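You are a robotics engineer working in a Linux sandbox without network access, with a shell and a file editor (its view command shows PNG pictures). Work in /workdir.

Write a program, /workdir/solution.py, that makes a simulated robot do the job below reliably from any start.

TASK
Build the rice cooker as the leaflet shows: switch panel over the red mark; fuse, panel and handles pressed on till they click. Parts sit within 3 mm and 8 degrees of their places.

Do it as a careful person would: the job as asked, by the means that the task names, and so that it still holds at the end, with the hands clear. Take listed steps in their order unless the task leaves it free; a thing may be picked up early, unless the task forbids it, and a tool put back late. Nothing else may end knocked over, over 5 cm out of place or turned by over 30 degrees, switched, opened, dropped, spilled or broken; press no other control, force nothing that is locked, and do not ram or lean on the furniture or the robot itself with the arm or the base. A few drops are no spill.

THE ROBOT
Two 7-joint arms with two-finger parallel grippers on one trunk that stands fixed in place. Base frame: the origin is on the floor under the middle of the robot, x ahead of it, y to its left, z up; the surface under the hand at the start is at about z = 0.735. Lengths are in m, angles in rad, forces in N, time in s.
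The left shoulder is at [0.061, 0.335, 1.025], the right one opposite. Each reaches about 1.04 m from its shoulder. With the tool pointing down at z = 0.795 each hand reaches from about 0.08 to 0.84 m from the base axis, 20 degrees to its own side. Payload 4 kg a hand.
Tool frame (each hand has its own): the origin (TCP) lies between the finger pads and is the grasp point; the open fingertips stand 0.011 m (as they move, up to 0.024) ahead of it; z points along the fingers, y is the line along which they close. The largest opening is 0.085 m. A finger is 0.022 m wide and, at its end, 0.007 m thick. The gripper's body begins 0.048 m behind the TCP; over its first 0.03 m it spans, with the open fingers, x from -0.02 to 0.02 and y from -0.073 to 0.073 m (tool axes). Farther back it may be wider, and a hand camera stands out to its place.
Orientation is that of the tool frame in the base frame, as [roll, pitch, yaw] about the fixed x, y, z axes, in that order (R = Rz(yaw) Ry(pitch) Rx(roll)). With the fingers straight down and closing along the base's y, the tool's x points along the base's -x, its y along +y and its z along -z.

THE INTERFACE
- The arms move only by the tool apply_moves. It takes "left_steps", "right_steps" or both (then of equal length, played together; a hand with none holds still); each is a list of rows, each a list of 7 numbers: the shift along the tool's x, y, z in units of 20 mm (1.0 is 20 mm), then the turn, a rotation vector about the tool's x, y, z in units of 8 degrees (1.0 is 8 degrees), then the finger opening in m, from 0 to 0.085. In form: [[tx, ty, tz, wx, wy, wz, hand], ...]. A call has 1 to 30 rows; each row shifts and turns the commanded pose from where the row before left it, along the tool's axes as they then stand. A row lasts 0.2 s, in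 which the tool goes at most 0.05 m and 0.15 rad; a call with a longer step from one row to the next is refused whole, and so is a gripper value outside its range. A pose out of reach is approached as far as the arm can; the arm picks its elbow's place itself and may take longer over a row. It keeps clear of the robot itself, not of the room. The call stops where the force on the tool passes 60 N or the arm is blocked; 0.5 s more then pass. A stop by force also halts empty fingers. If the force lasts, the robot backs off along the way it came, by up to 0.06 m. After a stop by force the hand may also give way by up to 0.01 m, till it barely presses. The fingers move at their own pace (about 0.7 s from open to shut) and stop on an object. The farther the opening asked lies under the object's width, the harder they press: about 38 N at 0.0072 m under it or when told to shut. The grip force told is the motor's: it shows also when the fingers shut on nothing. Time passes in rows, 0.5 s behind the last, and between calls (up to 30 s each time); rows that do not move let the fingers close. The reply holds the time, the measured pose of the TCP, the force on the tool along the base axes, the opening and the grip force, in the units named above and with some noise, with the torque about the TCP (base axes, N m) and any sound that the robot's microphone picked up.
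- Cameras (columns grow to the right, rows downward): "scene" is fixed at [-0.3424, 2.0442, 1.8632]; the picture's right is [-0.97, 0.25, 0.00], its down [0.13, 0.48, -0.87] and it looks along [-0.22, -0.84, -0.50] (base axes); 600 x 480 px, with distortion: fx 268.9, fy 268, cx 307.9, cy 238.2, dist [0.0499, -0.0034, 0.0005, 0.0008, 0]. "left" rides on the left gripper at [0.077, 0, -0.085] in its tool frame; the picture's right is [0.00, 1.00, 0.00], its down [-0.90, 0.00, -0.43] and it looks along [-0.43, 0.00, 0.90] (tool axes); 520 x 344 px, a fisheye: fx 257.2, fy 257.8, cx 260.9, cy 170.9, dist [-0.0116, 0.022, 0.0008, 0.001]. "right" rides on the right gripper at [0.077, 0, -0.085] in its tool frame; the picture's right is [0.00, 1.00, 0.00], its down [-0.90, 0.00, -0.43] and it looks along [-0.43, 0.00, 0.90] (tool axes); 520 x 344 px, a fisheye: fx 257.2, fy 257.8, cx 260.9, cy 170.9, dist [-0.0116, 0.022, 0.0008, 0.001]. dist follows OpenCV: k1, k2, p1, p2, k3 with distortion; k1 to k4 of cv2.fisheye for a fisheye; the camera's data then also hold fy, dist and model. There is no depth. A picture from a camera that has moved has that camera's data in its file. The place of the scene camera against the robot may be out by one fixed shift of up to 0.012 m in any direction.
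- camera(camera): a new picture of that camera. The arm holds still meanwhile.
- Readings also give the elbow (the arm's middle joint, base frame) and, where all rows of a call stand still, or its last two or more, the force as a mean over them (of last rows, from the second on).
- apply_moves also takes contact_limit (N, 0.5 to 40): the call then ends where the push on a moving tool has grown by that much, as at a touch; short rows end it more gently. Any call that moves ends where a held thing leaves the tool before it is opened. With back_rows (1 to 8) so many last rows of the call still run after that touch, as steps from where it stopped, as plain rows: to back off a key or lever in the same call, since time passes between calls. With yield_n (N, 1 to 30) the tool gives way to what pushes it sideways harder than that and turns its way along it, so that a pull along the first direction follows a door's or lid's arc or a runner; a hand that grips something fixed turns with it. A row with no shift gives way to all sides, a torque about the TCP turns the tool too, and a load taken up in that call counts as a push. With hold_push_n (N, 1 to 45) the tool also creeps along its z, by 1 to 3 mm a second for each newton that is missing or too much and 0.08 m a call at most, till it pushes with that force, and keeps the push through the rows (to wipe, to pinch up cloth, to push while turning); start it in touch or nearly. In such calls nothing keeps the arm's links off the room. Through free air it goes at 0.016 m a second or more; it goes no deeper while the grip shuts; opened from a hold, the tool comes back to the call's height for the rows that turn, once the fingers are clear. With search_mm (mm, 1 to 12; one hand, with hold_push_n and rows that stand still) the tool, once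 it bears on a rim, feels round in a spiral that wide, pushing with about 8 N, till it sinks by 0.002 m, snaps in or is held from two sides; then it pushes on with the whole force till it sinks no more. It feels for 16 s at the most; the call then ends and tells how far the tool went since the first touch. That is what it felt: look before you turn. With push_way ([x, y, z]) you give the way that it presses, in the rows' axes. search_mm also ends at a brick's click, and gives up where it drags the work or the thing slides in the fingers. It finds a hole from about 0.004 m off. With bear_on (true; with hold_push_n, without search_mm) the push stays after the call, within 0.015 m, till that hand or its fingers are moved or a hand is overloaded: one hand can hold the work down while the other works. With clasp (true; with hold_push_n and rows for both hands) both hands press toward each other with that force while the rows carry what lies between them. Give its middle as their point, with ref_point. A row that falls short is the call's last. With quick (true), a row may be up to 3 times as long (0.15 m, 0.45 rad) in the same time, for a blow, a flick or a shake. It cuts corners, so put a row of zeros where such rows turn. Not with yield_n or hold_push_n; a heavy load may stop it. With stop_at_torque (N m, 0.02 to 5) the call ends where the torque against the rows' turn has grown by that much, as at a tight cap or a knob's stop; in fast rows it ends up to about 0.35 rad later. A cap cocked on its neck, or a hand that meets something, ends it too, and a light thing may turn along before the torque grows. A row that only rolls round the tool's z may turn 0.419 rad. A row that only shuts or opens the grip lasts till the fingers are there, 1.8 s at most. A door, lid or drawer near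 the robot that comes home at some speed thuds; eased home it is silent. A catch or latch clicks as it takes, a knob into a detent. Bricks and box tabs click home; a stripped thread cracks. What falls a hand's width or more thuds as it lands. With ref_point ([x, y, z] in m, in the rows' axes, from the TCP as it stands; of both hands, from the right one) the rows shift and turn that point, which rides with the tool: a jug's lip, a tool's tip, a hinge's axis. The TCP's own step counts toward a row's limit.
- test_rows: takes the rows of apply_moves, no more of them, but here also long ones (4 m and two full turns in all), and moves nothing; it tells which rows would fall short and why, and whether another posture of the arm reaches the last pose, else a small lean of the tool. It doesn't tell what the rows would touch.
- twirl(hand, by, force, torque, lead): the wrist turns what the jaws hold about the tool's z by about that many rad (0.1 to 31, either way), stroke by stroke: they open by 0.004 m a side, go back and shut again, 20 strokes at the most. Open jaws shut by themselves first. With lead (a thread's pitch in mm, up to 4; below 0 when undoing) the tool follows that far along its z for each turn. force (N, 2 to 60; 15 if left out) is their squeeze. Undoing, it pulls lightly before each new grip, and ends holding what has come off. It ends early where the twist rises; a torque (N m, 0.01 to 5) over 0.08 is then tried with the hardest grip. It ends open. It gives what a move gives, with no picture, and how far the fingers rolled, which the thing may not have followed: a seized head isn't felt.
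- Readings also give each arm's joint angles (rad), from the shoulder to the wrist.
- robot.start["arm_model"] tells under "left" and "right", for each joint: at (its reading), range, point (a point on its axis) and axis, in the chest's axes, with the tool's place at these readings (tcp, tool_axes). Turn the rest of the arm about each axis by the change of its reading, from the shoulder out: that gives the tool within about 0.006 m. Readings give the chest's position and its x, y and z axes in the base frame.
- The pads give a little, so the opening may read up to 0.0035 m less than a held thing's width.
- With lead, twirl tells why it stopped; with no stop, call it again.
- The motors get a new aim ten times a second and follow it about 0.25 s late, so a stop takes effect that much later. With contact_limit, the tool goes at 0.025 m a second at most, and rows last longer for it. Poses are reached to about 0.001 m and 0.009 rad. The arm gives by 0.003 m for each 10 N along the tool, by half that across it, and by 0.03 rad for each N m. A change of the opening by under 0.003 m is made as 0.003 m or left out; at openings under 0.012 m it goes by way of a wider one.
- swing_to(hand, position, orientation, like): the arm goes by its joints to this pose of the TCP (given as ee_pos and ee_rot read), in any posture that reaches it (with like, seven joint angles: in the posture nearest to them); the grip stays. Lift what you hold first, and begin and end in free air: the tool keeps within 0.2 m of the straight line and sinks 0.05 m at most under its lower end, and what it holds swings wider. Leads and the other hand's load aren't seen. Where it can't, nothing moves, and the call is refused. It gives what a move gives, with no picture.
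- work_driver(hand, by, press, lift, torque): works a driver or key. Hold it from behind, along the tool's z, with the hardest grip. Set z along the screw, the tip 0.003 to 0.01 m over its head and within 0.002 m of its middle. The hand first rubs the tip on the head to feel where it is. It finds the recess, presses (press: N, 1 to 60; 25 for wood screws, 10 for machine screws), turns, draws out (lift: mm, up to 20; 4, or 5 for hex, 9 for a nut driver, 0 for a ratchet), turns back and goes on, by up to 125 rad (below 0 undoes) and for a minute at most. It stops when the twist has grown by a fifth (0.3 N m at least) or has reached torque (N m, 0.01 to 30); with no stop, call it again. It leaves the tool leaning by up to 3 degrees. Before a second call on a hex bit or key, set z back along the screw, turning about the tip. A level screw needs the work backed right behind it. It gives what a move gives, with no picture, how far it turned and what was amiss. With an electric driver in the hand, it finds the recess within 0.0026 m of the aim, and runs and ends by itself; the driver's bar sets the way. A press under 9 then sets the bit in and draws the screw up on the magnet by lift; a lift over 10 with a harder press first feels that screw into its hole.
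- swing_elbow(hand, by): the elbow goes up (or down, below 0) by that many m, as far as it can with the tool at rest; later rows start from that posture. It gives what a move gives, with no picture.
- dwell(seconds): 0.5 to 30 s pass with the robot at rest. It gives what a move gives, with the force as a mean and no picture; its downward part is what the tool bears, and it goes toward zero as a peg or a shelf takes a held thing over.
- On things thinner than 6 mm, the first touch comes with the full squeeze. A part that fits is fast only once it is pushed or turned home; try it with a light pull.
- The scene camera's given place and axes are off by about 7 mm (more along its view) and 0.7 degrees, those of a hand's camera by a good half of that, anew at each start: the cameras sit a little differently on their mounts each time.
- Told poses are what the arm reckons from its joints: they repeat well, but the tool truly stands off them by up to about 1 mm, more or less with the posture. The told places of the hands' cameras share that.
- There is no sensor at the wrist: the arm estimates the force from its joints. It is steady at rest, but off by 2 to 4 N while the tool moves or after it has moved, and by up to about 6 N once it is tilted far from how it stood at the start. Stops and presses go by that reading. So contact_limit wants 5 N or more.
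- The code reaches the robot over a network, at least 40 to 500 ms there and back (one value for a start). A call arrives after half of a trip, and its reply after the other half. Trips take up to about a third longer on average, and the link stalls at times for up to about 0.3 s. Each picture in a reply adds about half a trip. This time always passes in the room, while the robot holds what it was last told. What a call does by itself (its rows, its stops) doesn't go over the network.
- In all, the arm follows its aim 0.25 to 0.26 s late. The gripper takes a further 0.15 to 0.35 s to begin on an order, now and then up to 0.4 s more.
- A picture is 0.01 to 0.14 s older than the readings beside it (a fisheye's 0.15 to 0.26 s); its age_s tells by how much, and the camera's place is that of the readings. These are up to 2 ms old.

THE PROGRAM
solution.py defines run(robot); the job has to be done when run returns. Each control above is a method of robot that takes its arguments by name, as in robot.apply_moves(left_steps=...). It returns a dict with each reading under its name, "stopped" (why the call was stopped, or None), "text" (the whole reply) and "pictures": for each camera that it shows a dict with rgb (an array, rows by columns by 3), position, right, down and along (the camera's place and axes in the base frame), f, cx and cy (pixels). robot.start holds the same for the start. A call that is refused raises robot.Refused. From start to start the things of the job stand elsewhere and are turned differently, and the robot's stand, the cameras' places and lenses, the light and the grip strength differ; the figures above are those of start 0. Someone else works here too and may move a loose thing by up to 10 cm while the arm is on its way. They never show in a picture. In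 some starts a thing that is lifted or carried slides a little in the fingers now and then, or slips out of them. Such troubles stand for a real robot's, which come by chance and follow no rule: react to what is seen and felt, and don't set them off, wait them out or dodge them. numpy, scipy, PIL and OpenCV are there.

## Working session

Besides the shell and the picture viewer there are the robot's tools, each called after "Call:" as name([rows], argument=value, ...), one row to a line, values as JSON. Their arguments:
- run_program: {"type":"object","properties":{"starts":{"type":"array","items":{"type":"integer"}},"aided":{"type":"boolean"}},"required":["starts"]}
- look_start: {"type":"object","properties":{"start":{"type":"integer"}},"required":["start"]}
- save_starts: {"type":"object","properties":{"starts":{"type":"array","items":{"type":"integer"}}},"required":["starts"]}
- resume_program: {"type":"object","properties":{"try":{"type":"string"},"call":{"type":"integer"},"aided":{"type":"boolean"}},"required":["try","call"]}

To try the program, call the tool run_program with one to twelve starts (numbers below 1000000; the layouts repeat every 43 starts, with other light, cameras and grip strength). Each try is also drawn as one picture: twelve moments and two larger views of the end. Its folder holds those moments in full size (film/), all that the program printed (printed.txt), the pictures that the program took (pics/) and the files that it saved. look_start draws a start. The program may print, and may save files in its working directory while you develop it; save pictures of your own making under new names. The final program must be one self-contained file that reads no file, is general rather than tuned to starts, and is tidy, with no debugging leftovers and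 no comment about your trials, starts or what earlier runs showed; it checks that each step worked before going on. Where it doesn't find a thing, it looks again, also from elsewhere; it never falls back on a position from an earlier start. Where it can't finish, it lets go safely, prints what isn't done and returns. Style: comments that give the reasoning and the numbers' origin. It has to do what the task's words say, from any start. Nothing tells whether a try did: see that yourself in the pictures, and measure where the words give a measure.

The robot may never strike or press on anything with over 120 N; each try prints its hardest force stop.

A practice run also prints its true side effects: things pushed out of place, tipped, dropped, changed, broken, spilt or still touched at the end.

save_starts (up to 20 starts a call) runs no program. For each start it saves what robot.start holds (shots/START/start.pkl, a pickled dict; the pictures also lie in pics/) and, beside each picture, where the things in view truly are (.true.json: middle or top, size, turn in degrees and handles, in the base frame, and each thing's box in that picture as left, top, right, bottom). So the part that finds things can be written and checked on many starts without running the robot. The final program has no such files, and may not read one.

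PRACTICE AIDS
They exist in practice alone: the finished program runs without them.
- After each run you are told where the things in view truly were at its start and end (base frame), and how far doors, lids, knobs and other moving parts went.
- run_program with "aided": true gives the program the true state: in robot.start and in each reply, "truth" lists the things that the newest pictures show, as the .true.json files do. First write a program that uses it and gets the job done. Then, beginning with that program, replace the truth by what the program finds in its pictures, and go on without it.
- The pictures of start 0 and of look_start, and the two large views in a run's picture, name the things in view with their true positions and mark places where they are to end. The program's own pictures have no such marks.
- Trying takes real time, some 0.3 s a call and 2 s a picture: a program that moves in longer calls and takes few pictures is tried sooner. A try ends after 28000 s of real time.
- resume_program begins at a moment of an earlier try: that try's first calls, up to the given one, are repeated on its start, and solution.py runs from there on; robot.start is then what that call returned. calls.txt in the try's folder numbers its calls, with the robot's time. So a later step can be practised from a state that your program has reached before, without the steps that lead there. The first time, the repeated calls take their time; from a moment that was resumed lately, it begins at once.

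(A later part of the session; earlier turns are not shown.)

```bash
cd /workdir && cat src/p3_arm.py
```

```text
# ---------------------------------------------------------------- arms

OPEN = 85 * MM
STRETCH = 0.725         # shoulder to wrist: 10 mm short of a straight arm
FOLDED = 0.315          # the same with the elbow 0.2 rad short of its limit
PACE, TURNING = 45 * MM, 0.14                 # a row may take 50 mm and 0.15 rad
TOUCH = 6               # N: the least contact that the arm tells from its own motion
SPRINGINESS = 0.7 * MM  # for each newton: read off as a push is taken back step by step
FINGERS_DOWN = np.diag([-1.0, 1, -1])


def tool_axes(heading, lean=(0, 0, 0)):
    """Fingers down with the camera facing along the heading, then leant by a level turn."""
    return turn(lean) @ turn(heading * Z) @ FINGERS_DOWN


def heading_and_lean(pose):
    hinge = np.cross(-Z, pose[:3, 2])
    lean = unit(hinge) * np.arctan2(np.linalg.norm(hinge), -pose[2, 2])
    level = turn(-lean) @ pose[:3, :3] @ FINGERS_DOWN
    return np.arctan2(level[1, 0], level[0, 0]), lean


def glide(start, end, laps=0, pace=PACE):
    """Poses, one a row, on the straight line; laps adds whole turns to the shortest turn."""
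    (heading, lean), (last_heading, last_lean) = heading_and_lean(start), heading_and_lean(end)
    swing = (last_heading - heading + np.pi) % (2 * np.pi) - np.pi + 2 * np.pi * laps
    shift, tip = end[:3, 3] - start[:3, 3], last_lean - lean
    count = 1 + int(max(np.linalg.norm(shift) / pace, (abs(swing) + np.linalg.norm(tip)) / TURNING))
    return [frame(start[:3, 3] + share * shift, tool_axes(heading + share * swing, lean + share * tip))
            for share in np.arange(1, count + 1) / count]


class Chain:
    """The joints of one arm, from the robot's own model of it."""

    def __init__(self, model, chest):
        self.zero, self.limits = np.array(model["at"]), np.array(model["range"])
        self.axes = unit(np.array(model["axis"]) @ chest[:3, :3].T)
        self.points = carry(chest, np.array(model["point"]))
        self.tool = chest @ frame(
            model["tcp"], Rotation.from_matrix(np.transpose(model["tool_axes"])).as_matrix())
        self.shoulder = self.points[1]
        self.upper_arm, self.forearm = np.linalg.norm(self.points[[3, 5]] - self.points[[1, 3]], axis=1)
        # A straight wrist loses a way of turning, so it keeps to the side that it is bent to.
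        self.limits[5, int(self.zero[5] < 0)] = 0

    def forward(self, angles):
        """The tool's pose, and a point and the direction of each joint's axis."""
        rotation, shift, points, axes = np.eye(3), np.zeros(3), [], []
        for axis, point, change in zip(self.axes, self.points, angles - self.zero):
            points.append(rotation @ point + shift)
            axes.append(rotation @ axis)
            rotation = rotation @ turn(axis * change)
            shift = points[-1] - rotation @ point
        return frame(shift, rotation) @ self.tool, np.array(points), np.array(axes)

    def follow(self, angles, poses, spare):
        """The joint angles and elbow places on the way through these poses, or None where a
        joint gets nearer to its limit than spare. Like the robot, it moves the joints least."""
        least = np.minimum(self.limits[:, 0] + spare, angles - 0.01)
        most = np.maximum(self.limits[:, 1] - spare, angles + 0.01)
        elbows = []
        for pose in poses:
            for _ in range(2):
                tool, points, axes = self.forward(angles)
                miss = np.r_[pose[:3, 3] - tool[:3, 3],
                             cv2.Rodrigues(pose[:3, :3] @ tool[:3, :3].T)[0][:, 0]]
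                rates = np.c_[np.cross(axes, tool[:3, 3] - points), axes]
                angles = angles + rates @ np.linalg.solve(rates.T @ rates + 1e-4 * np.eye(6), miss)
            if np.any(angles < least) or np.any(angles > most):
                return None
            elbows.append(points[3])
        return angles, np.array(elbows)

    def wrist(self, poses):
        """The way from the shoulder to the wrist."""
        return poses[..., :3, 3] - WRIST * poses[..., :3, 2] - self.shoulder

    def leeway(self, poses):
        """How far the arm, elbow up, is from too straight or too folded at each of these poses.
        The wrist's bend has to lie between 0.3 and 1.85 rad; a radian of it counts as 0.15 m."""
        along, length = unit(self.wrist(poses)), np.linalg.norm(self.wrist(poses), axis=-1)
        droop = np.arccos(np.clip((self.forearm ** 2 + length ** 2 - self.upper_arm ** 2)
                                  / (2 * self.forearm * length), -1, 1))[..., None]
        forearm = np.cos(droop) * along - np.sin(droop) * unit(Z - along * along[..., 2:])
        bend = np.arccos(np.clip((forearm * poses[..., :3, 2]).sum(-1), -1, 1))
        return np.min([STRETCH - length, length - FOLDED, 0.15 * (bend - 0.3), 0.15 * (1.85 - bend)], axis=0)

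    def drawn_in(self, pose):
        """The pose, shifted level toward the shoulder as far as is needed to reach it."""
        out = self.wrist(pose)
        excess = np.linalg.norm(out[:2]) - np.sqrt(max(STRETCH ** 2 - out[2] ** 2, 0))
        return frame(-max(excess, 0) * unit(out * (1, 1, 0))) @ pose


class Hand:
    """One arm with its gripper and camera."""

    def __init__(self, robot, side):
        self.robot, self.side, self.eye = robot, side, Eye()
        start = robot.start
        self.chain = Chain(start["arm_model"][side],
                           frame(start["chest position"], np.transpose(start["chest axes"])))
        # What it carries, that thing's pose in the tool, its width there, and where it was taken.
        self.load = self.hold = self.width = self.origin = None
        self.clicked = False
        self.read(start)
        self.aim, self.asked = self.pose, OPEN
        self.shot = Shot(start["pictures"][side], self.eye, OPEN)

    def read(self, reply):
        def own(name):
            return np.array(reply[f"{self.side}_{name}"])

        self.pose = frame(own("ee_pos"), Rotation.from_euler("xyz", own("ee_rot")).as_matrix())
        self.angles, self.opening, self.stopped = own("joint angles"), float(own("opening")), reply["stopped"]
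        self.clicked |= any(sound in reply.get("heard", "") for sound in ("snap", "click"))
        if self.load:
            self.load.pose = self.pose @ self.hold

    def _send(self, poses, **options):
        """One call that goes through the poses, one a row."""
        rows = []
        for before, after in zip([self.aim] + poses, poses):
            step = inverse(before) @ after
            rows.append([*(step[:3, 3] / (20 * MM)).tolist(),
                         *(turn_vector(step[:3, :3]) / (8 * DEG)).tolist(), float(self.asked)])
        self.read(self.robot.apply_moves(**{f"{self.side}_steps": rows}, **options))
        self.aim = self.pose if self.stopped else poses[-1]
        if self.load and not self.holds():                # a grip that has given way may take again
            self.opening = float(self.robot.dwell(seconds=2)[f"{self.side}_opening"])
        if self.load and not self.holds():
            raise Trouble(f"the {self.load.kind.name} has slipped out of the fingers")

    def holds(self):
        """Whether the fingers stand as far apart as their load is wide."""
        return abs(self.opening - self.width) < 3 * MM

    def play(self, poses):
        """Go through the poses in free air."""
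        for first in range(0, len(poses), 30):
            self._send(poses[first:first + 30])
            if self.stopped:
                raise Trouble(f"the {self.side} hand was {self.stopped}")
            # Rows count from the commanded pose, which the arm trails by up to 0.5 mm. So the
            # aim is kept by reckoning, and only drawn toward the readings.
            trail = self.pose[:3, 3] - self.aim[:3, 3]
            trust = 1 if np.linalg.norm(trail) > 1.5 * MM else 0.25
            twist = turn_vector(self.pose[:3, :3] @ self.aim[:3, :3].T)
            self.aim = nudged(self.aim, trust * np.r_[trail, twist], np.eye(3), self.aim[:3, 3])

    def ease_to(self, pose, pace=8 * MM):
        """A slow straight move with two rows of rest, that ends within 0.3 mm."""
        self.play(glide(self.aim, pose, pace=pace) + [pose, pose])

    def sink_to(self, height, pace):
        """Go straight down to this height, or to the first touch; it ends without pressing.
        Feeling moves come out up to 5 % long or short, so each stretch starts from the reading."""
        line = self.aim
        while True:
            poses = glide(self.aim, raised(line, height - line[2, 3]), pace=pace)
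            self._send(poses[:30], contact_limit=TOUCH)
            self.aim = raised(line, self.pose[2, 3] - line[2, 3])
            if self.stopped:
                return
            if len(poses) <= 30:
                break
        if self.pose[2, 3] > height + MM:
            self._send([raised(self.aim, self.pose[2, 3] - height - 0.5 * MM)])
            self.aim = raised(line, self.pose[2, 3] - line[2, 3])

    def push(self, force, goal):
        """Press straight down with this force and, once it bears, shift the aim level to the goal.
        The push lasts after the call: the aim then lies under the tool by the arm's give."""
        aside = (goal - self.aim)[:3, 3] * (1, 1, 0)
        poses = [frame(share * aside) @ self.aim for share in np.clip(np.arange(-1, 9) / 4, 0, 1)]
        self._send(poses, hold_push_n=force, push_way=(-self.aim[2, :3]).tolist())
        if not self.stopped:
            self.aim = raised(self.aim, self.pose[2, 3] - force * SPRINGINESS - self.aim[2, 3])

    def grip(self, opening):
        self.asked = np.clip(opening, 0, OPEN)
        self._send([self.aim] * 2)

    def lift_elbow(self, allowed=60 * MM):
        """The elbow creeps sideways from move to move; at its highest it is clear of the wall."""
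        elbow, wrist = self.chain.forward(self.angles)[1][[3, 5]] - self.chain.shoulder
        if abs(elbow @ unit(np.cross(wrist, Z))) > allowed:
            self.read(self.robot.swing_elbow(hand=self.side, by=0.2))
            self.aim = self.pose

    def look(self):
        self.shot = Shot(self.robot.camera(camera=self.side)["pictures"][self.side], self.eye, self.opening)
        return self.shot
```

```bash
cd /workdir && cat src/p4_plan.py
```

```text
# ---------------------------------------------------------------- ways through the room

WIDE_BERTH = 18 * MM    # kept from everything on the way over the bench
ELBOW = 52 * MM         # the arm's radius at its middle joint, rounded up
SPARE = 0.2             # rad that a plan leaves each joint short of its limit
OVER_ALL = 140 * MM     # the tool point's height at which the fingers clear the shell by as much


class Bench:
    """All that is known to stand on and around the bench."""

    def __init__(self, hands):
        self.hands, self.furniture, self.things = hands, [], []
        self.mat = self.corners = None                    # the mat's pose, and the area to search

    def furnish(self, mat):
        self.mat, self.corners = mat, mat[:2, 3] + np.array([(-0.38, -0.38), (0.22, 0.38)])
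        self.furniture = [Thing(WALL, mat), Thing(NEXT_PLACE, mat), Thing(LEAFLET, mat @ LEAFLET_ON_MAT)]

    def besides(self, *things):
        return [thing for thing in self.things if thing not in things]

    def above(self, x, y, z, heading):
        """A pose of the tool over the mat; from its middle in mm, heading in degrees."""
        return self.mat @ frame(np.array([x, y, z]) * MM, tool_axes(heading * DEG))

    def home(self, hand):
        """Where a hand waits while the other one works: aside, but far enough out that the
        upper arm does not stand upright, where the shoulder's joints line up."""
        return self.above(-200, 520, 170, -90) if hand.side == "left" else self.above(-225, -250, 170, 90)

    def gap(self, hand, poses, balls, ignore=None):
        """The least distance (up to 30 mm) of these balls, riding on the tool, from anything."""
        poses = np.array(poses)
        points = (balls[:, :3] @ poses[:, :3, :3].transpose(0, 2, 1) + poses[:, None, :3, 3]).reshape(-1, 3)
        radii = np.tile(balls[:, 3], len(poses))
        idle = [Thing(IDLE_HAND, frame(self.home(other)[:3, 3])) for other in self.hands if other is not hand]
        least = min(30 * MM, (points[:, 2] - radii).min() - BENCH_Z)
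        for thing in self.besides(ignore) + self.furniture + idle:
            local = carry(inverse(thing.pose), points)
            near = np.maximum(thing.kind.low - local, local - thing.kind.high).max(1) - radii < least
            if near.any():
                # Parts may stand close to the wall, which is drawn 10 mm too near: it needs less berth.
                least = min(least, (thing.distance(points[near]) - radii[near]).min() * (6 if thing.kind is WALL else 1))
        return least

    def follow(self, hand, angles, poses, spare=SPARE, berth=WIDE_BERTH):
        """The joint angles after these poses, or None if a joint or the wall is in the way."""
        if np.linalg.norm(hand.chain.wrist(np.array(poses)), axis=1).max() > STRETCH + 3 * MM:
            return None
        result = hand.chain.follow(angles, poses, spare)
        if result and self.furniture[0].distance(result[1]).min() > ELBOW + berth:
            return result[0]
        return None

    def way(self, hand, start, angles, goal, opening, load=None, hold=None, spare=SPARE, berth=WIDE_BERTH):
        """Legs (up, over, down) as low as is safe, and the joint angles at their end; or None."""
        balls = hand_balls(opening)
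        if load:
            balls = np.vstack([balls, np.c_[carry(hold, load.kind.skin), np.zeros(len(load.kind.skin))]])

        def clear(first, last, laps, margin):
            return self.gap(hand, [first] + glide(first, last, laps, 12 * MM), balls, load) >= margin

        def over(pose, level):
            """The pose at that level, drawn into reach and away from the wall."""
            pose = hand.chain.drawn_in(raised(pose, max(level - pose[2, 3], 0)))
            room = (self.furniture[0].distance(carry(pose, balls[:, :3])) - balls[:, 3]).min()
            return frame(max(4 * MM - room, 0) * self.mat[:3, 1]) @ pose

        tight = min(0.5 * MM, self.gap(hand, [start, goal], balls, load) - 0.5 * MM)
        # A load is carried low, where a slip does least harm. An empty hand goes over the tallest
        # part, since someone may have moved it.
        lowest = min(start[2, 3], goal[2, 3]) if load else BENCH_Z + OVER_ALL
        for laps in (0, 1, -1):
            if self.follow(hand, angles, [*map(hand.chain.drawn_in, glide(start, goal, laps))], spare, berth) is None:
                continue
            for level in np.arange(lowest, BENCH_Z + 0.36, 15 * MM):
                first, last = over(start, level), over(goal, level)
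                if not (clear(first, last, laps, berth) and clear(start, first, 0, tight)
                        and clear(last, goal, 0, tight)):
                    continue
                legs = [glide(start, first), [*map(hand.chain.drawn_in, glide(first, last, laps))],
                        glide(last, goal)]
                legs = [leg for leg, before in zip(legs, (start, first, last))
                        if not np.allclose(leg[-1], before, atol=1e-4)]
                end = self.follow(hand, angles, sum(legs, [start]), spare, berth)
                if end is not None:
                    return legs, end
        return None


# ---------------------------------------------------------------- choosing hand and grip

ROOMY = 1.5             # the crowding of a hand that has 3.5 mm of room
HOVER = 45 * MM         # from this far above its grip the hand looks at a part once more
Grip = namedtuple("Grip", "pose width opening cost")      # pose: the tool's, in the part's frame
Move = namedtuple("Move", "thing hand grip goal")
TURNED = [np.eye(3), ON_SIDE, ON_SIDE.T, ON_SIDE @ ON_SIDE]       # the rests that a part is turned to


def up_of(pose):
    """Which of its own axes points up."""
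    axis = np.abs(pose[2, :3]).argmax()
    return tuple(np.sign(pose[2, axis]) * np.eye(3)[axis] + 0)


def levelled(pose):
    """The axes of a part that leans on something, once it lies flat."""
    up = pose[:3, :3] @ up_of(pose)
    return turn(unit(np.cross(up, Z)) * np.arccos(min(up[2], 1))) @ pose[:3, :3]


def level_grips(kind, pinch, up):
    """Fingertip places, tool axes and costs for lifting a part and setting it down as it is.
    The hand leans only about the line along which the fingers close, so the pads stay flat."""
    heights = kind.skin @ up
    for y, lean in itertools.product((pinch.direction, -pinch.direction), (0, 7, -7, 14, -14, 21, -21, 28, -28)):
        z = -np.cos(lean * DEG) * up - np.sin(lean * DEG) * np.cross(y, up)
        # The leaning pad's lower corner goes as deep as the bite allows.
        lowest = max(heights.max() - kind.bite, heights.min() + 1.5 * MM)
        depth = heights.max() - lowest - PAD * abs(np.sin(lean * DEG))
        if depth > 2.5 * MM:
            # The pad's middle line crosses the pinch half way down the gripped stretch.
            crossing = pinch.point + (heights.max() - depth / 2 - pinch.point @ up) * up
            yield crossing - z * depth / 2 / (z @ up), y, z, pinch.cost + abs(lean) / 20


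def tipping_grips(kind, pinch, up, up_after):
    """The same for a quarter turn: the hand leans by about half of it at either end."""
    for y, lean in itertools.product((pinch.direction, -pinch.direction), (35, 40, 45, 50, 55)):
        z = -np.cos(lean * DEG) * up - np.sin(lean * DEG) * up_after
        lowest = [max((kind.skin @ axis).max() - 25 * MM, (kind.skin @ axis).min() + 1.5 * MM)
                  + PAD * abs(np.cross(y, z) @ axis) for axis in (up, up_after)]
        yield np.linalg.solve([up, up_after, y], [*lowest, pinch.point @ y]), y, z, 0


@cache
def grips(kind, up, up_after):
    """The grips for lifting a part with one of its axes up and setting it down with the same
    or the next one up."""
    up, up_after, found = np.array(up), np.array(up_after), []
    for pinch in kind.pinches:
        slant = max(abs(pinch.direction @ up), abs(pinch.direction @ up_after))
        if pinch.cost and abs((pinch.point - kind.middle) @ up) > 4.5 * MM:
            continue
        if slant < 0.1 and up @ up_after > 0.5:
            options = level_grips(kind, pinch, up)
        elif slant < 0.1 and up @ up_after > -0.5 and not pinch.cost:
            options = tipping_grips(kind, pinch, up, up_after)
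        elif kind is POT and up @ Z > 0.5 < up_after @ Z:
            z = unit(np.cross(pinch.direction, np.cross(pinch.direction, Z)))
            options = [(pinch.point, side * pinch.direction, z, 0) for side in (1, -1)]
        else:
            continue
        opening = min(pinch.width + kind.spare, OPEN)
        balls = hand_balls(opening)
        for tip, y, z, cost in options:
            pose = frame(tip - tip_ahead(pinch.width) * z, np.array([np.cross(y, z), y, z]).T)
            if (kind.distance(carry(pose, balls[:, :3])) - balls[:, 3]).min() > 1 * MM:
                found.append(Grip(pose, pinch.width, opening, cost))
    return found


@contextmanager
def supposing(thing, pose):
    """For planning: the thing stands at this pose meanwhile."""
    before, thing.pose = thing.pose, pose
    try:
        yield
    finally:
        thing.pose = before


class Planner:
    def __init__(self, bench):
        self.bench = bench

    def crowding(self, hand, thing, pose, opening):
        """The cost of bringing the fingers straight down to this pose: nil with 8 mm of room."""
        balls = hand_balls(opening)
        if self.bench.gap(hand, [pose], balls, thing) < 0.5 * MM:
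            return np.inf
        gap = self.bench.gap(hand, [raised(pose, h * MM) for h in (6, 14, 24, 34, 45, 60, 80)], balls, thing)
        return np.inf if gap < 1.5 * MM else max(8 * MM - gap, 0) / (3 * MM)

    def blindness(self, thing, pose, grip):
        """The cost of a grip over which the camera cannot see a small part at this pose."""
        camera = carry(raised(pose @ grip.pose, HOVER), CAMERA)
        line = carry(pose, thing.kind.middle) - camera
        run = min(other.hit(camera, unit(line)[None])[0] for other in self.bench.besides(thing))
        # The last 12 mm may pass through the pin or the blade that takes the part.
        return 3 * (thing.kind not in LARGE and run < np.linalg.norm(line) - 12 * MM)

    def strain(self, hand, poses, hover):
        """The cost of the arm's posture over each of these poses: nil with 40 mm of leeway."""
        leeway = np.minimum(hand.chain.leeway(poses), hand.chain.leeway(raised(poses, hover)))
        return np.where(leeway > 4 * MM, np.maximum(1 - leeway / (40 * MM), 0), np.inf)

    def liftable(self, thing, crowded=np.inf):
        """Whether a hand gets at the thing where it lies, less crowded than that."""
        up = up_of(thing.pose)
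        return any(self.strain(hand, thing.pose @ grip.pose, HOVER) < np.inf
                   and self.crowding(hand, thing, thing.pose @ grip.pose, grip.opening) < crowded
                   for grip in grips(thing.kind, up, up) for hand in self.bench.hands)

    def visit(self, hand, start, angles, end, hover, *held):
        """The joint angles after going over this pose, down to it and up again; or None."""
        above = raised(end, hover)
        way = self.bench.way(hand, start, angles, above, *held)
        return way and self.bench.follow(hand, way[1], glide(above, end) + glide(end, above))

    def moves(self, thing, goals, hover=HOVER, extra=0):
        """The moves that bring the thing to one of the goals in one grip: the best for each goal,
        the cheapest first. Room and joints are checked only for those that come to the top.
        The goals have the same side up; extra is what each costs of itself."""
        options = grips(thing.kind, up_of(thing.pose), up_of(goals[0]))
        if not options:
            return
        picks = thing.pose @ np.array([grip.pose for grip in options])
        puts = np.array(goals)[:, None] @ np.array([grip.pose for grip in options])
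        swings = np.array([apart(thing.pose, goal)[1] for goal in goals])
        queue = []
        for side, hand in enumerate(self.bench.hands):
            costs = ((0.2 * swings + extra)[:, None] + self.strain(hand, puts, hover) + self.strain(hand, picks, HOVER)
                     + [grip.cost + 0.1 * apart(hand.aim, pick)[1] for grip, pick in zip(options, picks)])
            queue += [(costs[goal, grip], False, side, goal, grip) for goal, grip in np.argwhere(costs < np.inf)]
        heapq.heapify(queue)

        @cache
        def pick_crowding(hand, grip):
            return self.crowding(hand, thing, picks[grip], options[grip].opening)

        @cache
        def lifted(hand, grip):
            return self.visit(hand, hand.aim, hand.angles, picks[grip], HOVER, options[grip].opening)

        done, failures = set(), 0
        while queue and failures < 40:
            cost, checked, side, goal, grip = heapq.heappop(queue)
            hand, put, width = self.bench.hands[side], puts[goal, grip], options[grip].width
            if goal in done or pick_crowding(hand, grip) == np.inf:
                continue
            if not checked:
                cost += pick_crowding(hand, grip) + self.crowding(hand, thing, put, width + thing.kind.release)
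                cost += sum(self.blindness(thing, pose, options[grip]) for pose in (thing.pose, goals[goal]))
                if cost < np.inf:
                    heapq.heappush(queue, (cost, True, side, goal, grip))
            elif lifted(hand, grip) is not None:
                angles = self.visit(hand, raised(picks[grip], HOVER), lifted(hand, grip), put, hover,
                                    width, thing, inverse(options[grip].pose))
                if angles is not None and self.bench.way(hand, raised(put, hover), angles, self.bench.home(hand), width):
                    done.add(goal)
                    yield Move(thing, hand, options[grip], goals[goal])
                else:
                    failures += 1

    def free_spots(self, thing):
        """Places on the bench with room around them, best where both hands reach well."""
        grid = np.array(list(itertools.product(range(-260, 121, 20), range(-280, 301, 20), [10]))) * MM
        places = carry(self.bench.mat, grid)
        # The hands need 70 mm around the base for their work.
        room = np.min([np.linalg.norm((places - other.middle)[:, :2], axis=1) - other.kind.high[0]
                       - (70 * MM if other.kind is BASE and thing.kind in LARGE else 0)
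                       if other.kind in LARGE else other.distance(places)
                       for other in self.bench.besides(thing) + self.bench.furniture], axis=0)
        room -= thing.kind.high[0] if thing.kind in LARGE else thing.kind.reach
        far = np.max([np.linalg.norm(places - hand.chain.shoulder, axis=1) for hand in self.bench.hands], axis=0)
        worth = np.minimum(room, 70 * MM) - 0.15 * far - 0.1 * np.linalg.norm(places - thing.middle, axis=1)
        spots = []
        for index in np.argsort(-worth):
            if room[index] > 12 * MM and all(np.linalg.norm(places[index, :2] - spot) > 70 * MM for spot in spots):
                spots.append(places[index, :2])
        return spots[:8]

    def set_downs(self, thing, rest):
        """Moves that lay the thing on a free spot, resting as given."""
        headings = np.arange(0, 360, 30) * DEG
        goals = [resting(thing.kind, *spot, heading, rest) for spot in self.free_spots(thing) for heading in headings]
        return self.moves(thing, goals, extra=0.7 * (np.arange(len(goals)) // len(headings))) if goals else iter(())

    def chain(self, thing, seats, hover, shifts):
        """The first move of a chain that seats the thing: quarter turns until it is the right way
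        up, with so many plain shifts among them, and then the move to the seat. Or None."""
        def turns_left(axes):
            return min(1 - np.dot(up_of(axes), up_of(seat)) for seat in seats)

        start = thing.pose
        if turns_left(start) == 0 and shifts == 0:
            return next(self.moves(thing, [seat for seat in seats if up_of(seat) == up_of(start)], hover), None)
        options = [(rest, shifts) for rest in TURNED if turns_left(rest) == turns_left(start) - 1]
        if shifts:
            options.insert(0, (levelled(start), shifts - 1))
        for rest, shifts_left in options:
            for move in itertools.islice(self.set_downs(thing, rest), 14):
                with supposing(thing, move.goal):
                    if self.chain(thing, seats, hover, shifts_left):
                        return move
        return None

    def clearing(self, thing):
        """A move that takes a loose neighbour out of the way of a thing that is hemmed in."""
        loose = [other for other in self.bench.besides(thing) if other.host is None and other.kind is not BASE]
        for other in sorted(loose, key=lambda other: other.distance(thing.middle[None])[0])[:4]:
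            with supposing(other, raised(other.pose, -1)):
                if not self.liftable(thing):
                    continue
            for move in itertools.islice(self.set_downs(other, levelled(other.pose)), 40):
                with supposing(other, move.goal):
                    if self.liftable(thing, ROOMY):
                        return move
        return None

    def next_move(self, thing, seats, hover):
        liftable = self.liftable(thing)
        for shifts in range(3 if liftable else 0):
            move = self.chain(thing, seats, hover, shifts)
            if move:
                return move
        move = None if liftable else self.clearing(thing)
        if move is None:
            raise Trouble(f"no grip brings the {thing.kind.name} to its seat")
        return move
```

```bash
cd /workdir && sed -n 1,310p src/p5_job.py
```

```text
# ---------------------------------------------------------------- the job

class Step:
    """A part's seat in the frame of its host, from how far above it is lined up, and how far it
    has to slide down by itself because the fingers cannot follow (all in mm)."""

    def __init__(self, kind, host, x=0, y=0, z=0, degrees=0, hover=28, drop=0, clicks=False):
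        self.kind, self.host, self.clicks = kind, host, clicks
        self.seat = frame(np.array([x, y, z]) * MM, turn(degrees * DEG * Z))
        self.hover, self.drop = hover * MM, drop * MM


# The order of the leaflet.
STEPS = [
    *[Step(POST, BASE, *pin, 8) for pin in PIN_CIRCLE],
    Step(FUSE, BASE, *SOCKET, 8, clicks=True),
    Step(LEVER, BASE, z=8, hover=32),
    Step(SPRING, BASE, z=16),
    Step(PLATE, BASE, z=19.7),
    Step(SENSOR, BASE, z=28, drop=5),
    Step(SHELL, BASE, z=16, hover=40),
    *[Step(HANDLE, SHELL, side * SIDE_BLADE, 0, SIDE_LEDGE + 2.3, 90, clicks=True) for side in (1, -1)],
    Step(PANEL, SHELL, 0, -FRONT_BLADE, FRONT_LEDGE + 2, hover=32, clicks=True),
    Step(POT, SHELL, z=23, hover=90, drop=6),
    Step(LID, SHELL, z=105, hover=45),
]

# Where the right hand looks from (x and y from the mat's middle in mm, heading in degrees);
# the left hand does so in mirror image. Every part shows in three or more pictures of a round.
LOOKOUTS = [[(-140, -195, 90), (10, 5, 90), (-70, -45, 180), (10, -175, 270)],
            [(-200, -100, 140), (-40, -230, 170), (70, -90, 225), (-150, -20, 250)]]
GIVE = 0.9 * MM                               # of the pads, while they press a part on something
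SIDEWAYS = 1 * MM                             # what arm, pads and shell give together for a newton
HOME = 4.2 * MM     # the arm backs off a touch by up to 3 mm; the shallowest seat is 6 mm deep
# Where a part is tried if it stays on the rim of its seat: along the tool's x and y, nearest
# first, in three rounds. The seats have 0.5 mm of play or more, so a grid of 0.9 mm finds them.
GRID = sorted((0.9 * MM * np.array([x, y]) for x in range(-3, 4) for y in range(-2, 3) if x * x + 2 * y * y < 10),
              key=np.linalg.norm)
TRIALS = [GRID[:1], GRID[:9], GRID[9:]]
# The task allows 3 mm. The errors of plate, shell, pot and lid add up, so each gets a quarter.
SEATED, CENTRED = 2.6 * MM, 0.75 * MM
NEAR = 9 * MM                                 # a part that is nearer to its seat may be in it
HOST_DOUBT = np.r_[2 * MM, 2 * MM, 0, 0, 0, 1 * DEG]      # of the pose of the base or the shell
TRIES = 7                                     # for each step


def nearest_seat(thing, step, host):
    """Of the poses in which the thing sits right, the one nearest to its own; in the host's frame."""
    return min((step.seat @ alike for alike in step.kind.alike),
               key=lambda seat: apart(host.pose @ seat, thing.pose)[1])


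class Job:
    def __init__(self, robot):
        self.left, self.right = self.hands = [Hand(robot, side) for side in ("left", "right")]
        self.bench = Bench(self.hands)
        self.planner = Planner(self.bench)
        self.rounds = 0                                   # of pictures of the whole bench
        self.handled = set()                              # the kinds that a hand has had hold of

    def all(self, kind):
        return [thing for thing in self.bench.things if thing.kind is kind]

    def the(self, kind):
        if not self.all(kind):
            raise Trouble(f"the {kind.name} is not in sight")
        return self.all(kind)[0]

    def around(self, thing):
        return self.bench.besides(thing) + self.bench.furniture

    def steps_left(self):
        return [step for step in STEPS if not any(thing.step is step for thing in self.bench.things)]

    # ------------------------------------------------------------ getting about

    def travel(self, hand, goal):
        # The hand never stands just where the plan had it, so the margins may have to shrink.
        # Near a joint's limit the robot can still help itself with its elbow.
        for spare, berth in ((SPARE, WIDE_BERTH), (0.05, 12 * MM), (-0.3, 6 * MM)):
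            way = self.bench.way(hand, hand.aim, hand.angles, goal, max(hand.asked, hand.opening),
                                 hand.load, hand.hold, spare, berth)
            if way:
                break
            hand.lift_elbow(20 * MM)
        else:
            raise Trouble(f"the {hand.side} hand has no clear way")
        for leg in way[0]:
            hand.play(leg)

    def park(self, hand):
        if apart(hand.aim, self.bench.home(hand))[0] > 10 * MM:
            self.travel(hand, self.bench.home(hand))

    def use(self, hand):
        """Only one hand is over the work at a time."""
        self.park(self.left if hand is self.right else self.right)

    def approach(self, hand, goal, opening):
        """Bring an empty hand down to the goal, after a look from above, and take a picture."""
        self.use(hand)
        hand.asked = opening
        self.travel(hand, hand.chain.drawn_in(raised(goal, max(BENCH_Z + OVER_ALL - goal[2, 3], 0))))
        self.check_loose_things(hand.look())
        self.travel(hand, goal)
        hand.play([hand.aim] * 2)
        return hand.look()

    # ------------------------------------------------------------ looking over the bench

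    def find_bench(self):
        """The blue mat tells where the work lies; the hands rise until they see enough of it."""
        for _ in range(3):
            mat = find_mat([hand.shot for hand in self.hands])
            if mat is not None:
                return self.bench.furnish(mat)
            for hand in self.hands:
                hand.ease_to(hand.chain.drawn_in(raised(hand.aim, 60 * MM)))
                hand.look()
        raise Trouble("the work mat is not in sight")

    def look_around(self):
        shots = []
        for hand, side in ((self.right, 1), (self.left, -1)):
            self.use(hand)
            hand.asked = OPEN
            for x, y, heading in LOOKOUTS[self.rounds % len(LOOKOUTS)]:
                hand.lift_elbow()
                self.travel(hand, hand.chain.drawn_in(self.bench.above(x, side * y, 240, side * heading)))
                shots.append(hand.look())
        self.rounds += 1
        return shots

    def take_stock(self):
        """Look over the whole bench: forget what is no longer in its place, find what is missing.
        While something stays missing, more pictures are taken from elsewhere."""
        bench = self.bench
        if not bench.furniture:
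            self.find_bench()
        shots = [hand.look() if self.rounds else hand.shot for hand in self.hands]
        for enough in (CERTAIN, CONVINCING):
            shots += self.look_around()
            if not bench.things:
                pads = [find_pads(hand.eye, shots) for hand in self.hands]
                for kind in LARGE:
                    bench.things += candidates(kind, 1, bench.corners, BENCH_Z, shots, self.around(None))
                calibrate(bench.things, shots, bench.furniture, pads)
                mat = find_mat(shots)
                bench.furnish(bench.mat if mat is None else mat)
            bench.things = [thing for thing in bench.things if self.still_there(thing, shots)]
            for kind in COUNTS:
                if len(self.all(kind)) < COUNTS[kind]:
                    self.search(kind, shots, enough)
            if len(bench.things) == sum(COUNTS.values()):
                return

    def still_there(self, thing, shots):
        """What is built so far stays in the model. Its outermost part tells where it stands."""
        shots, others = nearest(shots, thing, 5), self.around(thing)
        if not (thing.host or any(other.host is thing for other in others)):
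            fit = settle(thing, shots, others, 3 * MM, 3 * DEG)
            print("   still", thing.kind.name, np.round(fit, 2))  #dev
            return fit.share > CERTAIN
        if thing.kind is (SHELL if any(shell.host for shell in self.all(SHELL)) else BASE):
            before, shifts = thing.pose, np.linspace(-36, 36, 41) * MM
            fit = refit(thing, shots, others, HOST_DOUBT, {0: shifts, 1: shifts, 5: np.arange(-18, 19, 3) * DEG})
            note("still", thing, fit, before, shots[0])  #dev
            if thing.host:                                # it has taken the base along
                after, thing.pose = thing.pose, before
                thing.host.pose = after @ inverse(before) @ thing.host.pose
        return True

    def landings(self, kind, shots):
        """Where a part may have come to lie if it was dropped over the work."""
        step, others = self.steps_left()[0], self.around(None)
        for other in others:
            corners = [other.middle[:2] - 0.1, other.middle[:2] + 0.1]
            if kind in LARGE and kind is step.kind and other.kind is step.host:
                yield from candidates(kind, 2, corners, (other.pose @ step.seat)[2, 3], shots, [])
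            elif kind not in LARGE and other.kind in FLOORS:
                yield from candidates(kind, 2, corners, other.pose[2, 3] + FLOORS[other.kind], shots, others)

    def search(self, kind, shots, enough):
        """Find the missing parts of this kind: those that fit best, if they fit well enough."""
        others, step, dropped = self.around(None), self.steps_left()[0], kind in self.handled
        count = COUNTS[kind] - len(self.all(kind)) + (1 if kind in LARGE else 7 if self.rounds > 1 else 2)
        found = list(candidates(kind, count, self.bench.corners, BENCH_Z, shots, others))
        found += self.landings(kind, shots) if dropped else []
        seated = [Thing(kind, host.pose @ step.seat) for host in self.all(step.host)
                  if dropped and kind is step.kind]
        shares = {thing: fit_found(thing, shots, others, dropped) for thing in found + seated}
        print("  search", kind.name, [(round(float(shares[t]), 2), *np.round(t.middle / MM).astype(int).tolist(), round(np.arccos(np.clip(t.pose[2, 2], -1, 1)) / DEG)) for t in sorted(shares, key=shares.get)[:-5:-1]]) if self.rounds > 1 else 0  #dev
        for thing in sorted(shares, key=shares.get, reverse=True):
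            # What lies in or on the work overlaps it in the model, so it needs the better proof.
            if any(collide(thing, other) for other in self.bench.things):
                proven = ((thing in seated or kind in LARGE) and shares[thing] > CERTAIN
                          and has_colour(thing, shots, others) and not only_look_alike(thing, shots, others))
            else:
                proven = shares[thing] > (CERTAIN if thing in seated else enough)
            if proven and len(self.all(kind)) < COUNTS[kind]:
                self.bench.things.append(thing)
                found_note(thing, shares[thing])  #dev

    def check_loose_things(self, shot):
        """Someone may have moved a part into the hand's way; it is then missing from its place."""
        seen = []  #dev
        for thing in self.bench.things:
            points = carry(thing.pose, thing.kind.core)
            if (thing.host is None and np.linalg.norm(thing.middle - shot.place) < 0.25 + 2 * thing.kind.reach
                    and shot.shows(points, self.around(thing)).mean() > (0.4 if thing.kind in LARGE else 0.9)):
                with supposing(thing, thing.pose):
                    fit = refine([thing], [shot], self.around(thing), ON_BENCH / 2)
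                seen.append(f"{thing.kind.name.split()[-1]} {fit.share:.2f}/{fit.count}")  #dev
                if fit.count > 30 and fit.share < CONVINCING / 2:
                    raise Trouble(f"the {thing.kind.name} is not where it was")
        print("  check", ", ".join(x for x in seen if float(x.split()[1][:4]) < 0.6), f"({len(seen)})")  #dev

    # ------------------------------------------------------------ looking closely

    def look_at(self, thing, normal):
        """A picture of a small thing's face with this normal, as close and as square as can be;
        or None. The hand stands beside the line of sight."""
        points = carry(thing.pose, thing.kind.skin)
        points = points[points @ normal > (points @ normal).max() - 2 * MM]
        views = [(unit(np.r_[polar(1, bearing), slope]), bearing * DEG, distance * MM + thing.kind.reach)
                 for bearing in range(0, 360, 20) for slope in (0.85, 1.4) for distance in (115, 145, 180, 230)]
        hands = sorted(self.hands, key=lambda hand: np.linalg.norm(hand.aim[:3, 3] - thing.middle))
        for out, bearing, distance in sorted(views, key=lambda view: -view[0] @ normal / view[2]):
            for hand, twist, lean in itertools.product(hands, (45, -45, 85, -85), (15, 0)):
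                axes = tool_axes(bearing + twist * DEG, lean * DEG * unit(np.cross(Z, out)))
                tool = frame(thing.middle + distance * out - axes @ CAMERA, axes)
                if (out @ normal > 0.45 and hand.chain.leeway(tool) > 0
                        and hand.shot.imagined_at(tool, OPEN).shows(points, self.around(thing)).mean() > 0.95
                        and self.bench.gap(hand, [tool], hand_balls(OPEN)) > 10 * MM
                        and self.bench.way(hand, hand.aim, hand.angles, tool, OPEN)):
                    return self.approach(hand, tool, OPEN)
        return None

    def look_down(self, thing, heading):
        """A picture from above with all of a large thing's rim in it; or None."""
        for hand, aside in itertools.product((self.right, self.left), (0, 30, -30, 60, -60)):
            axes = tool_axes((heading + aside) * DEG)
            tool = frame(carry(thing.pose, thing.kind.high * Z) + axes @ (-20 * MM, 0, -90 * MM), axes)
            if hand.chain.leeway(tool) > 0 and self.bench.way(hand, hand.aim, hand.angles, tool, OPEN):
                return self.approach(hand, tool, OPEN)
        return None

    def read_faces(self, thing):
        """Look at a block from the sides that may bear its marks until it is clear how it lies.
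        If it stays unclear, the likelier pose stands, and it is read again after its next move."""
        normals = [side * thing.pose[:3, :3] @ mark.normal for mark in thing.kind.marks for side in (1, -1)]
        sightings = []
        for normal in sorted(normals, key=lambda normal: (abs(normal[2]) > 0.5, normal[0])):
            shot = None if thing.faces_known else self.look_at(thing, normal)
            if shot:
                self.locate(thing, shot)
                sightings.append((shot, thing.middle))
                thing.faces_known = read_faces(thing, sightings, self.around(thing)) > 0.5
                print("  faces", thing.faces_known, faces_truth(thing))  #dev

    def locate(self, thing, shot):
        """Fit a loose thing to a close picture."""
        before, others = thing.pose, self.around(thing)
        fit = settle(thing, [shot], others, 8 * MM, 8 * DEG)
        if apart(thing.pose, before)[0] > 5 * MM:         # the best fit may lie farther on
            fit = settle(thing, [shot], others, 12 * MM, 20 * DEG)
        note("loose", thing, fit, before, shot)  #dev
        if fit.count < PLENTY / 2:                        # a neighbour hides it
            thing.pose = before
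        elif not borne_out(thing, fit, [shot], others):
            thing.pose = before
            raise Trouble(f"the {thing.kind.name} is not where it was")

    def refit_host(self, host, shot, screens=()):
        """Fit the part that takes the next one; it slides easily on the mat."""
        before, shifts = host.pose, np.linspace(-12, 12, 21) * MM
        fit = refit(host, [shot], [*self.around(host), *screens], HOST_DOUBT,
                    {0: shifts, 1: shifts, 5: np.linspace(-6, 6, 9) * DEG})
        note("host", host, fit, before, shot)  #dev
        if fit.share < CONVINCING or fit.count < PLENTY / 2:
            host.pose = before
            if fit.count > PLENTY:                        # else the load hides it
                raise Trouble(f"the {host.kind.name} is not where it was")

    def refit_load(self, hand, shot):
        """A large or long load may have swung or slid in its grip. A small one is mostly hidden
        by the fingers, but they centre it."""
        thing, axes = hand.load, shot.tool[:3, :3]
        before = thing.pose = shot.tool @ hand.hold
        if thing.kind not in LARGE + [PANEL]:
            note("load", thing, refine([thing], [shot], self.around(thing), np.r_[0, 0.7 * MM, 0, 0, 0, 0.7 * DEG], axes, reaches=(3, 2, 1.5)), before, shot, axes)  #dev
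            thing.pose = before  #dev
            return
        spans = {2: np.arange(-2, 11) * MM, 4: np.arange(-9, 10, 3) * DEG,
                 5: [0] if thing.kind.round else np.arange(-10, 11, 2) * DEG}
        doubt = np.r_[1.5 * MM, 1 * MM, 1.5 * MM, 2 * DEG, 2 * DEG, 1 * DEG]
        fit = refit(thing, [shot], self.around(thing), doubt, spans, axes)
        if fit.share < CERTAIN:                           # a wide swing about the fingertips
            thing.pose, swings = before, np.arange(-16, 17, 2) * DEG
            fit = refit(thing, [shot], self.around(thing), doubt, {2: spans[2], 3: swings, 4: swings[::2]},
                        axes, carry(shot.tool, tip_ahead(hand.width) * Z))
        note("load", thing, fit, before, shot, axes)  #dev
        if fit.share < CONVINCING or fit.count < PLENTY / 2:
            thing.pose = before
            if fit.count >= PLENTY / 2:                   # else the fingers hide it
                raise Trouble(f"the {thing.kind.name} is not in the fingers as it was taken")
        hand.hold = inverse(shot.tool) @ thing.pose
```

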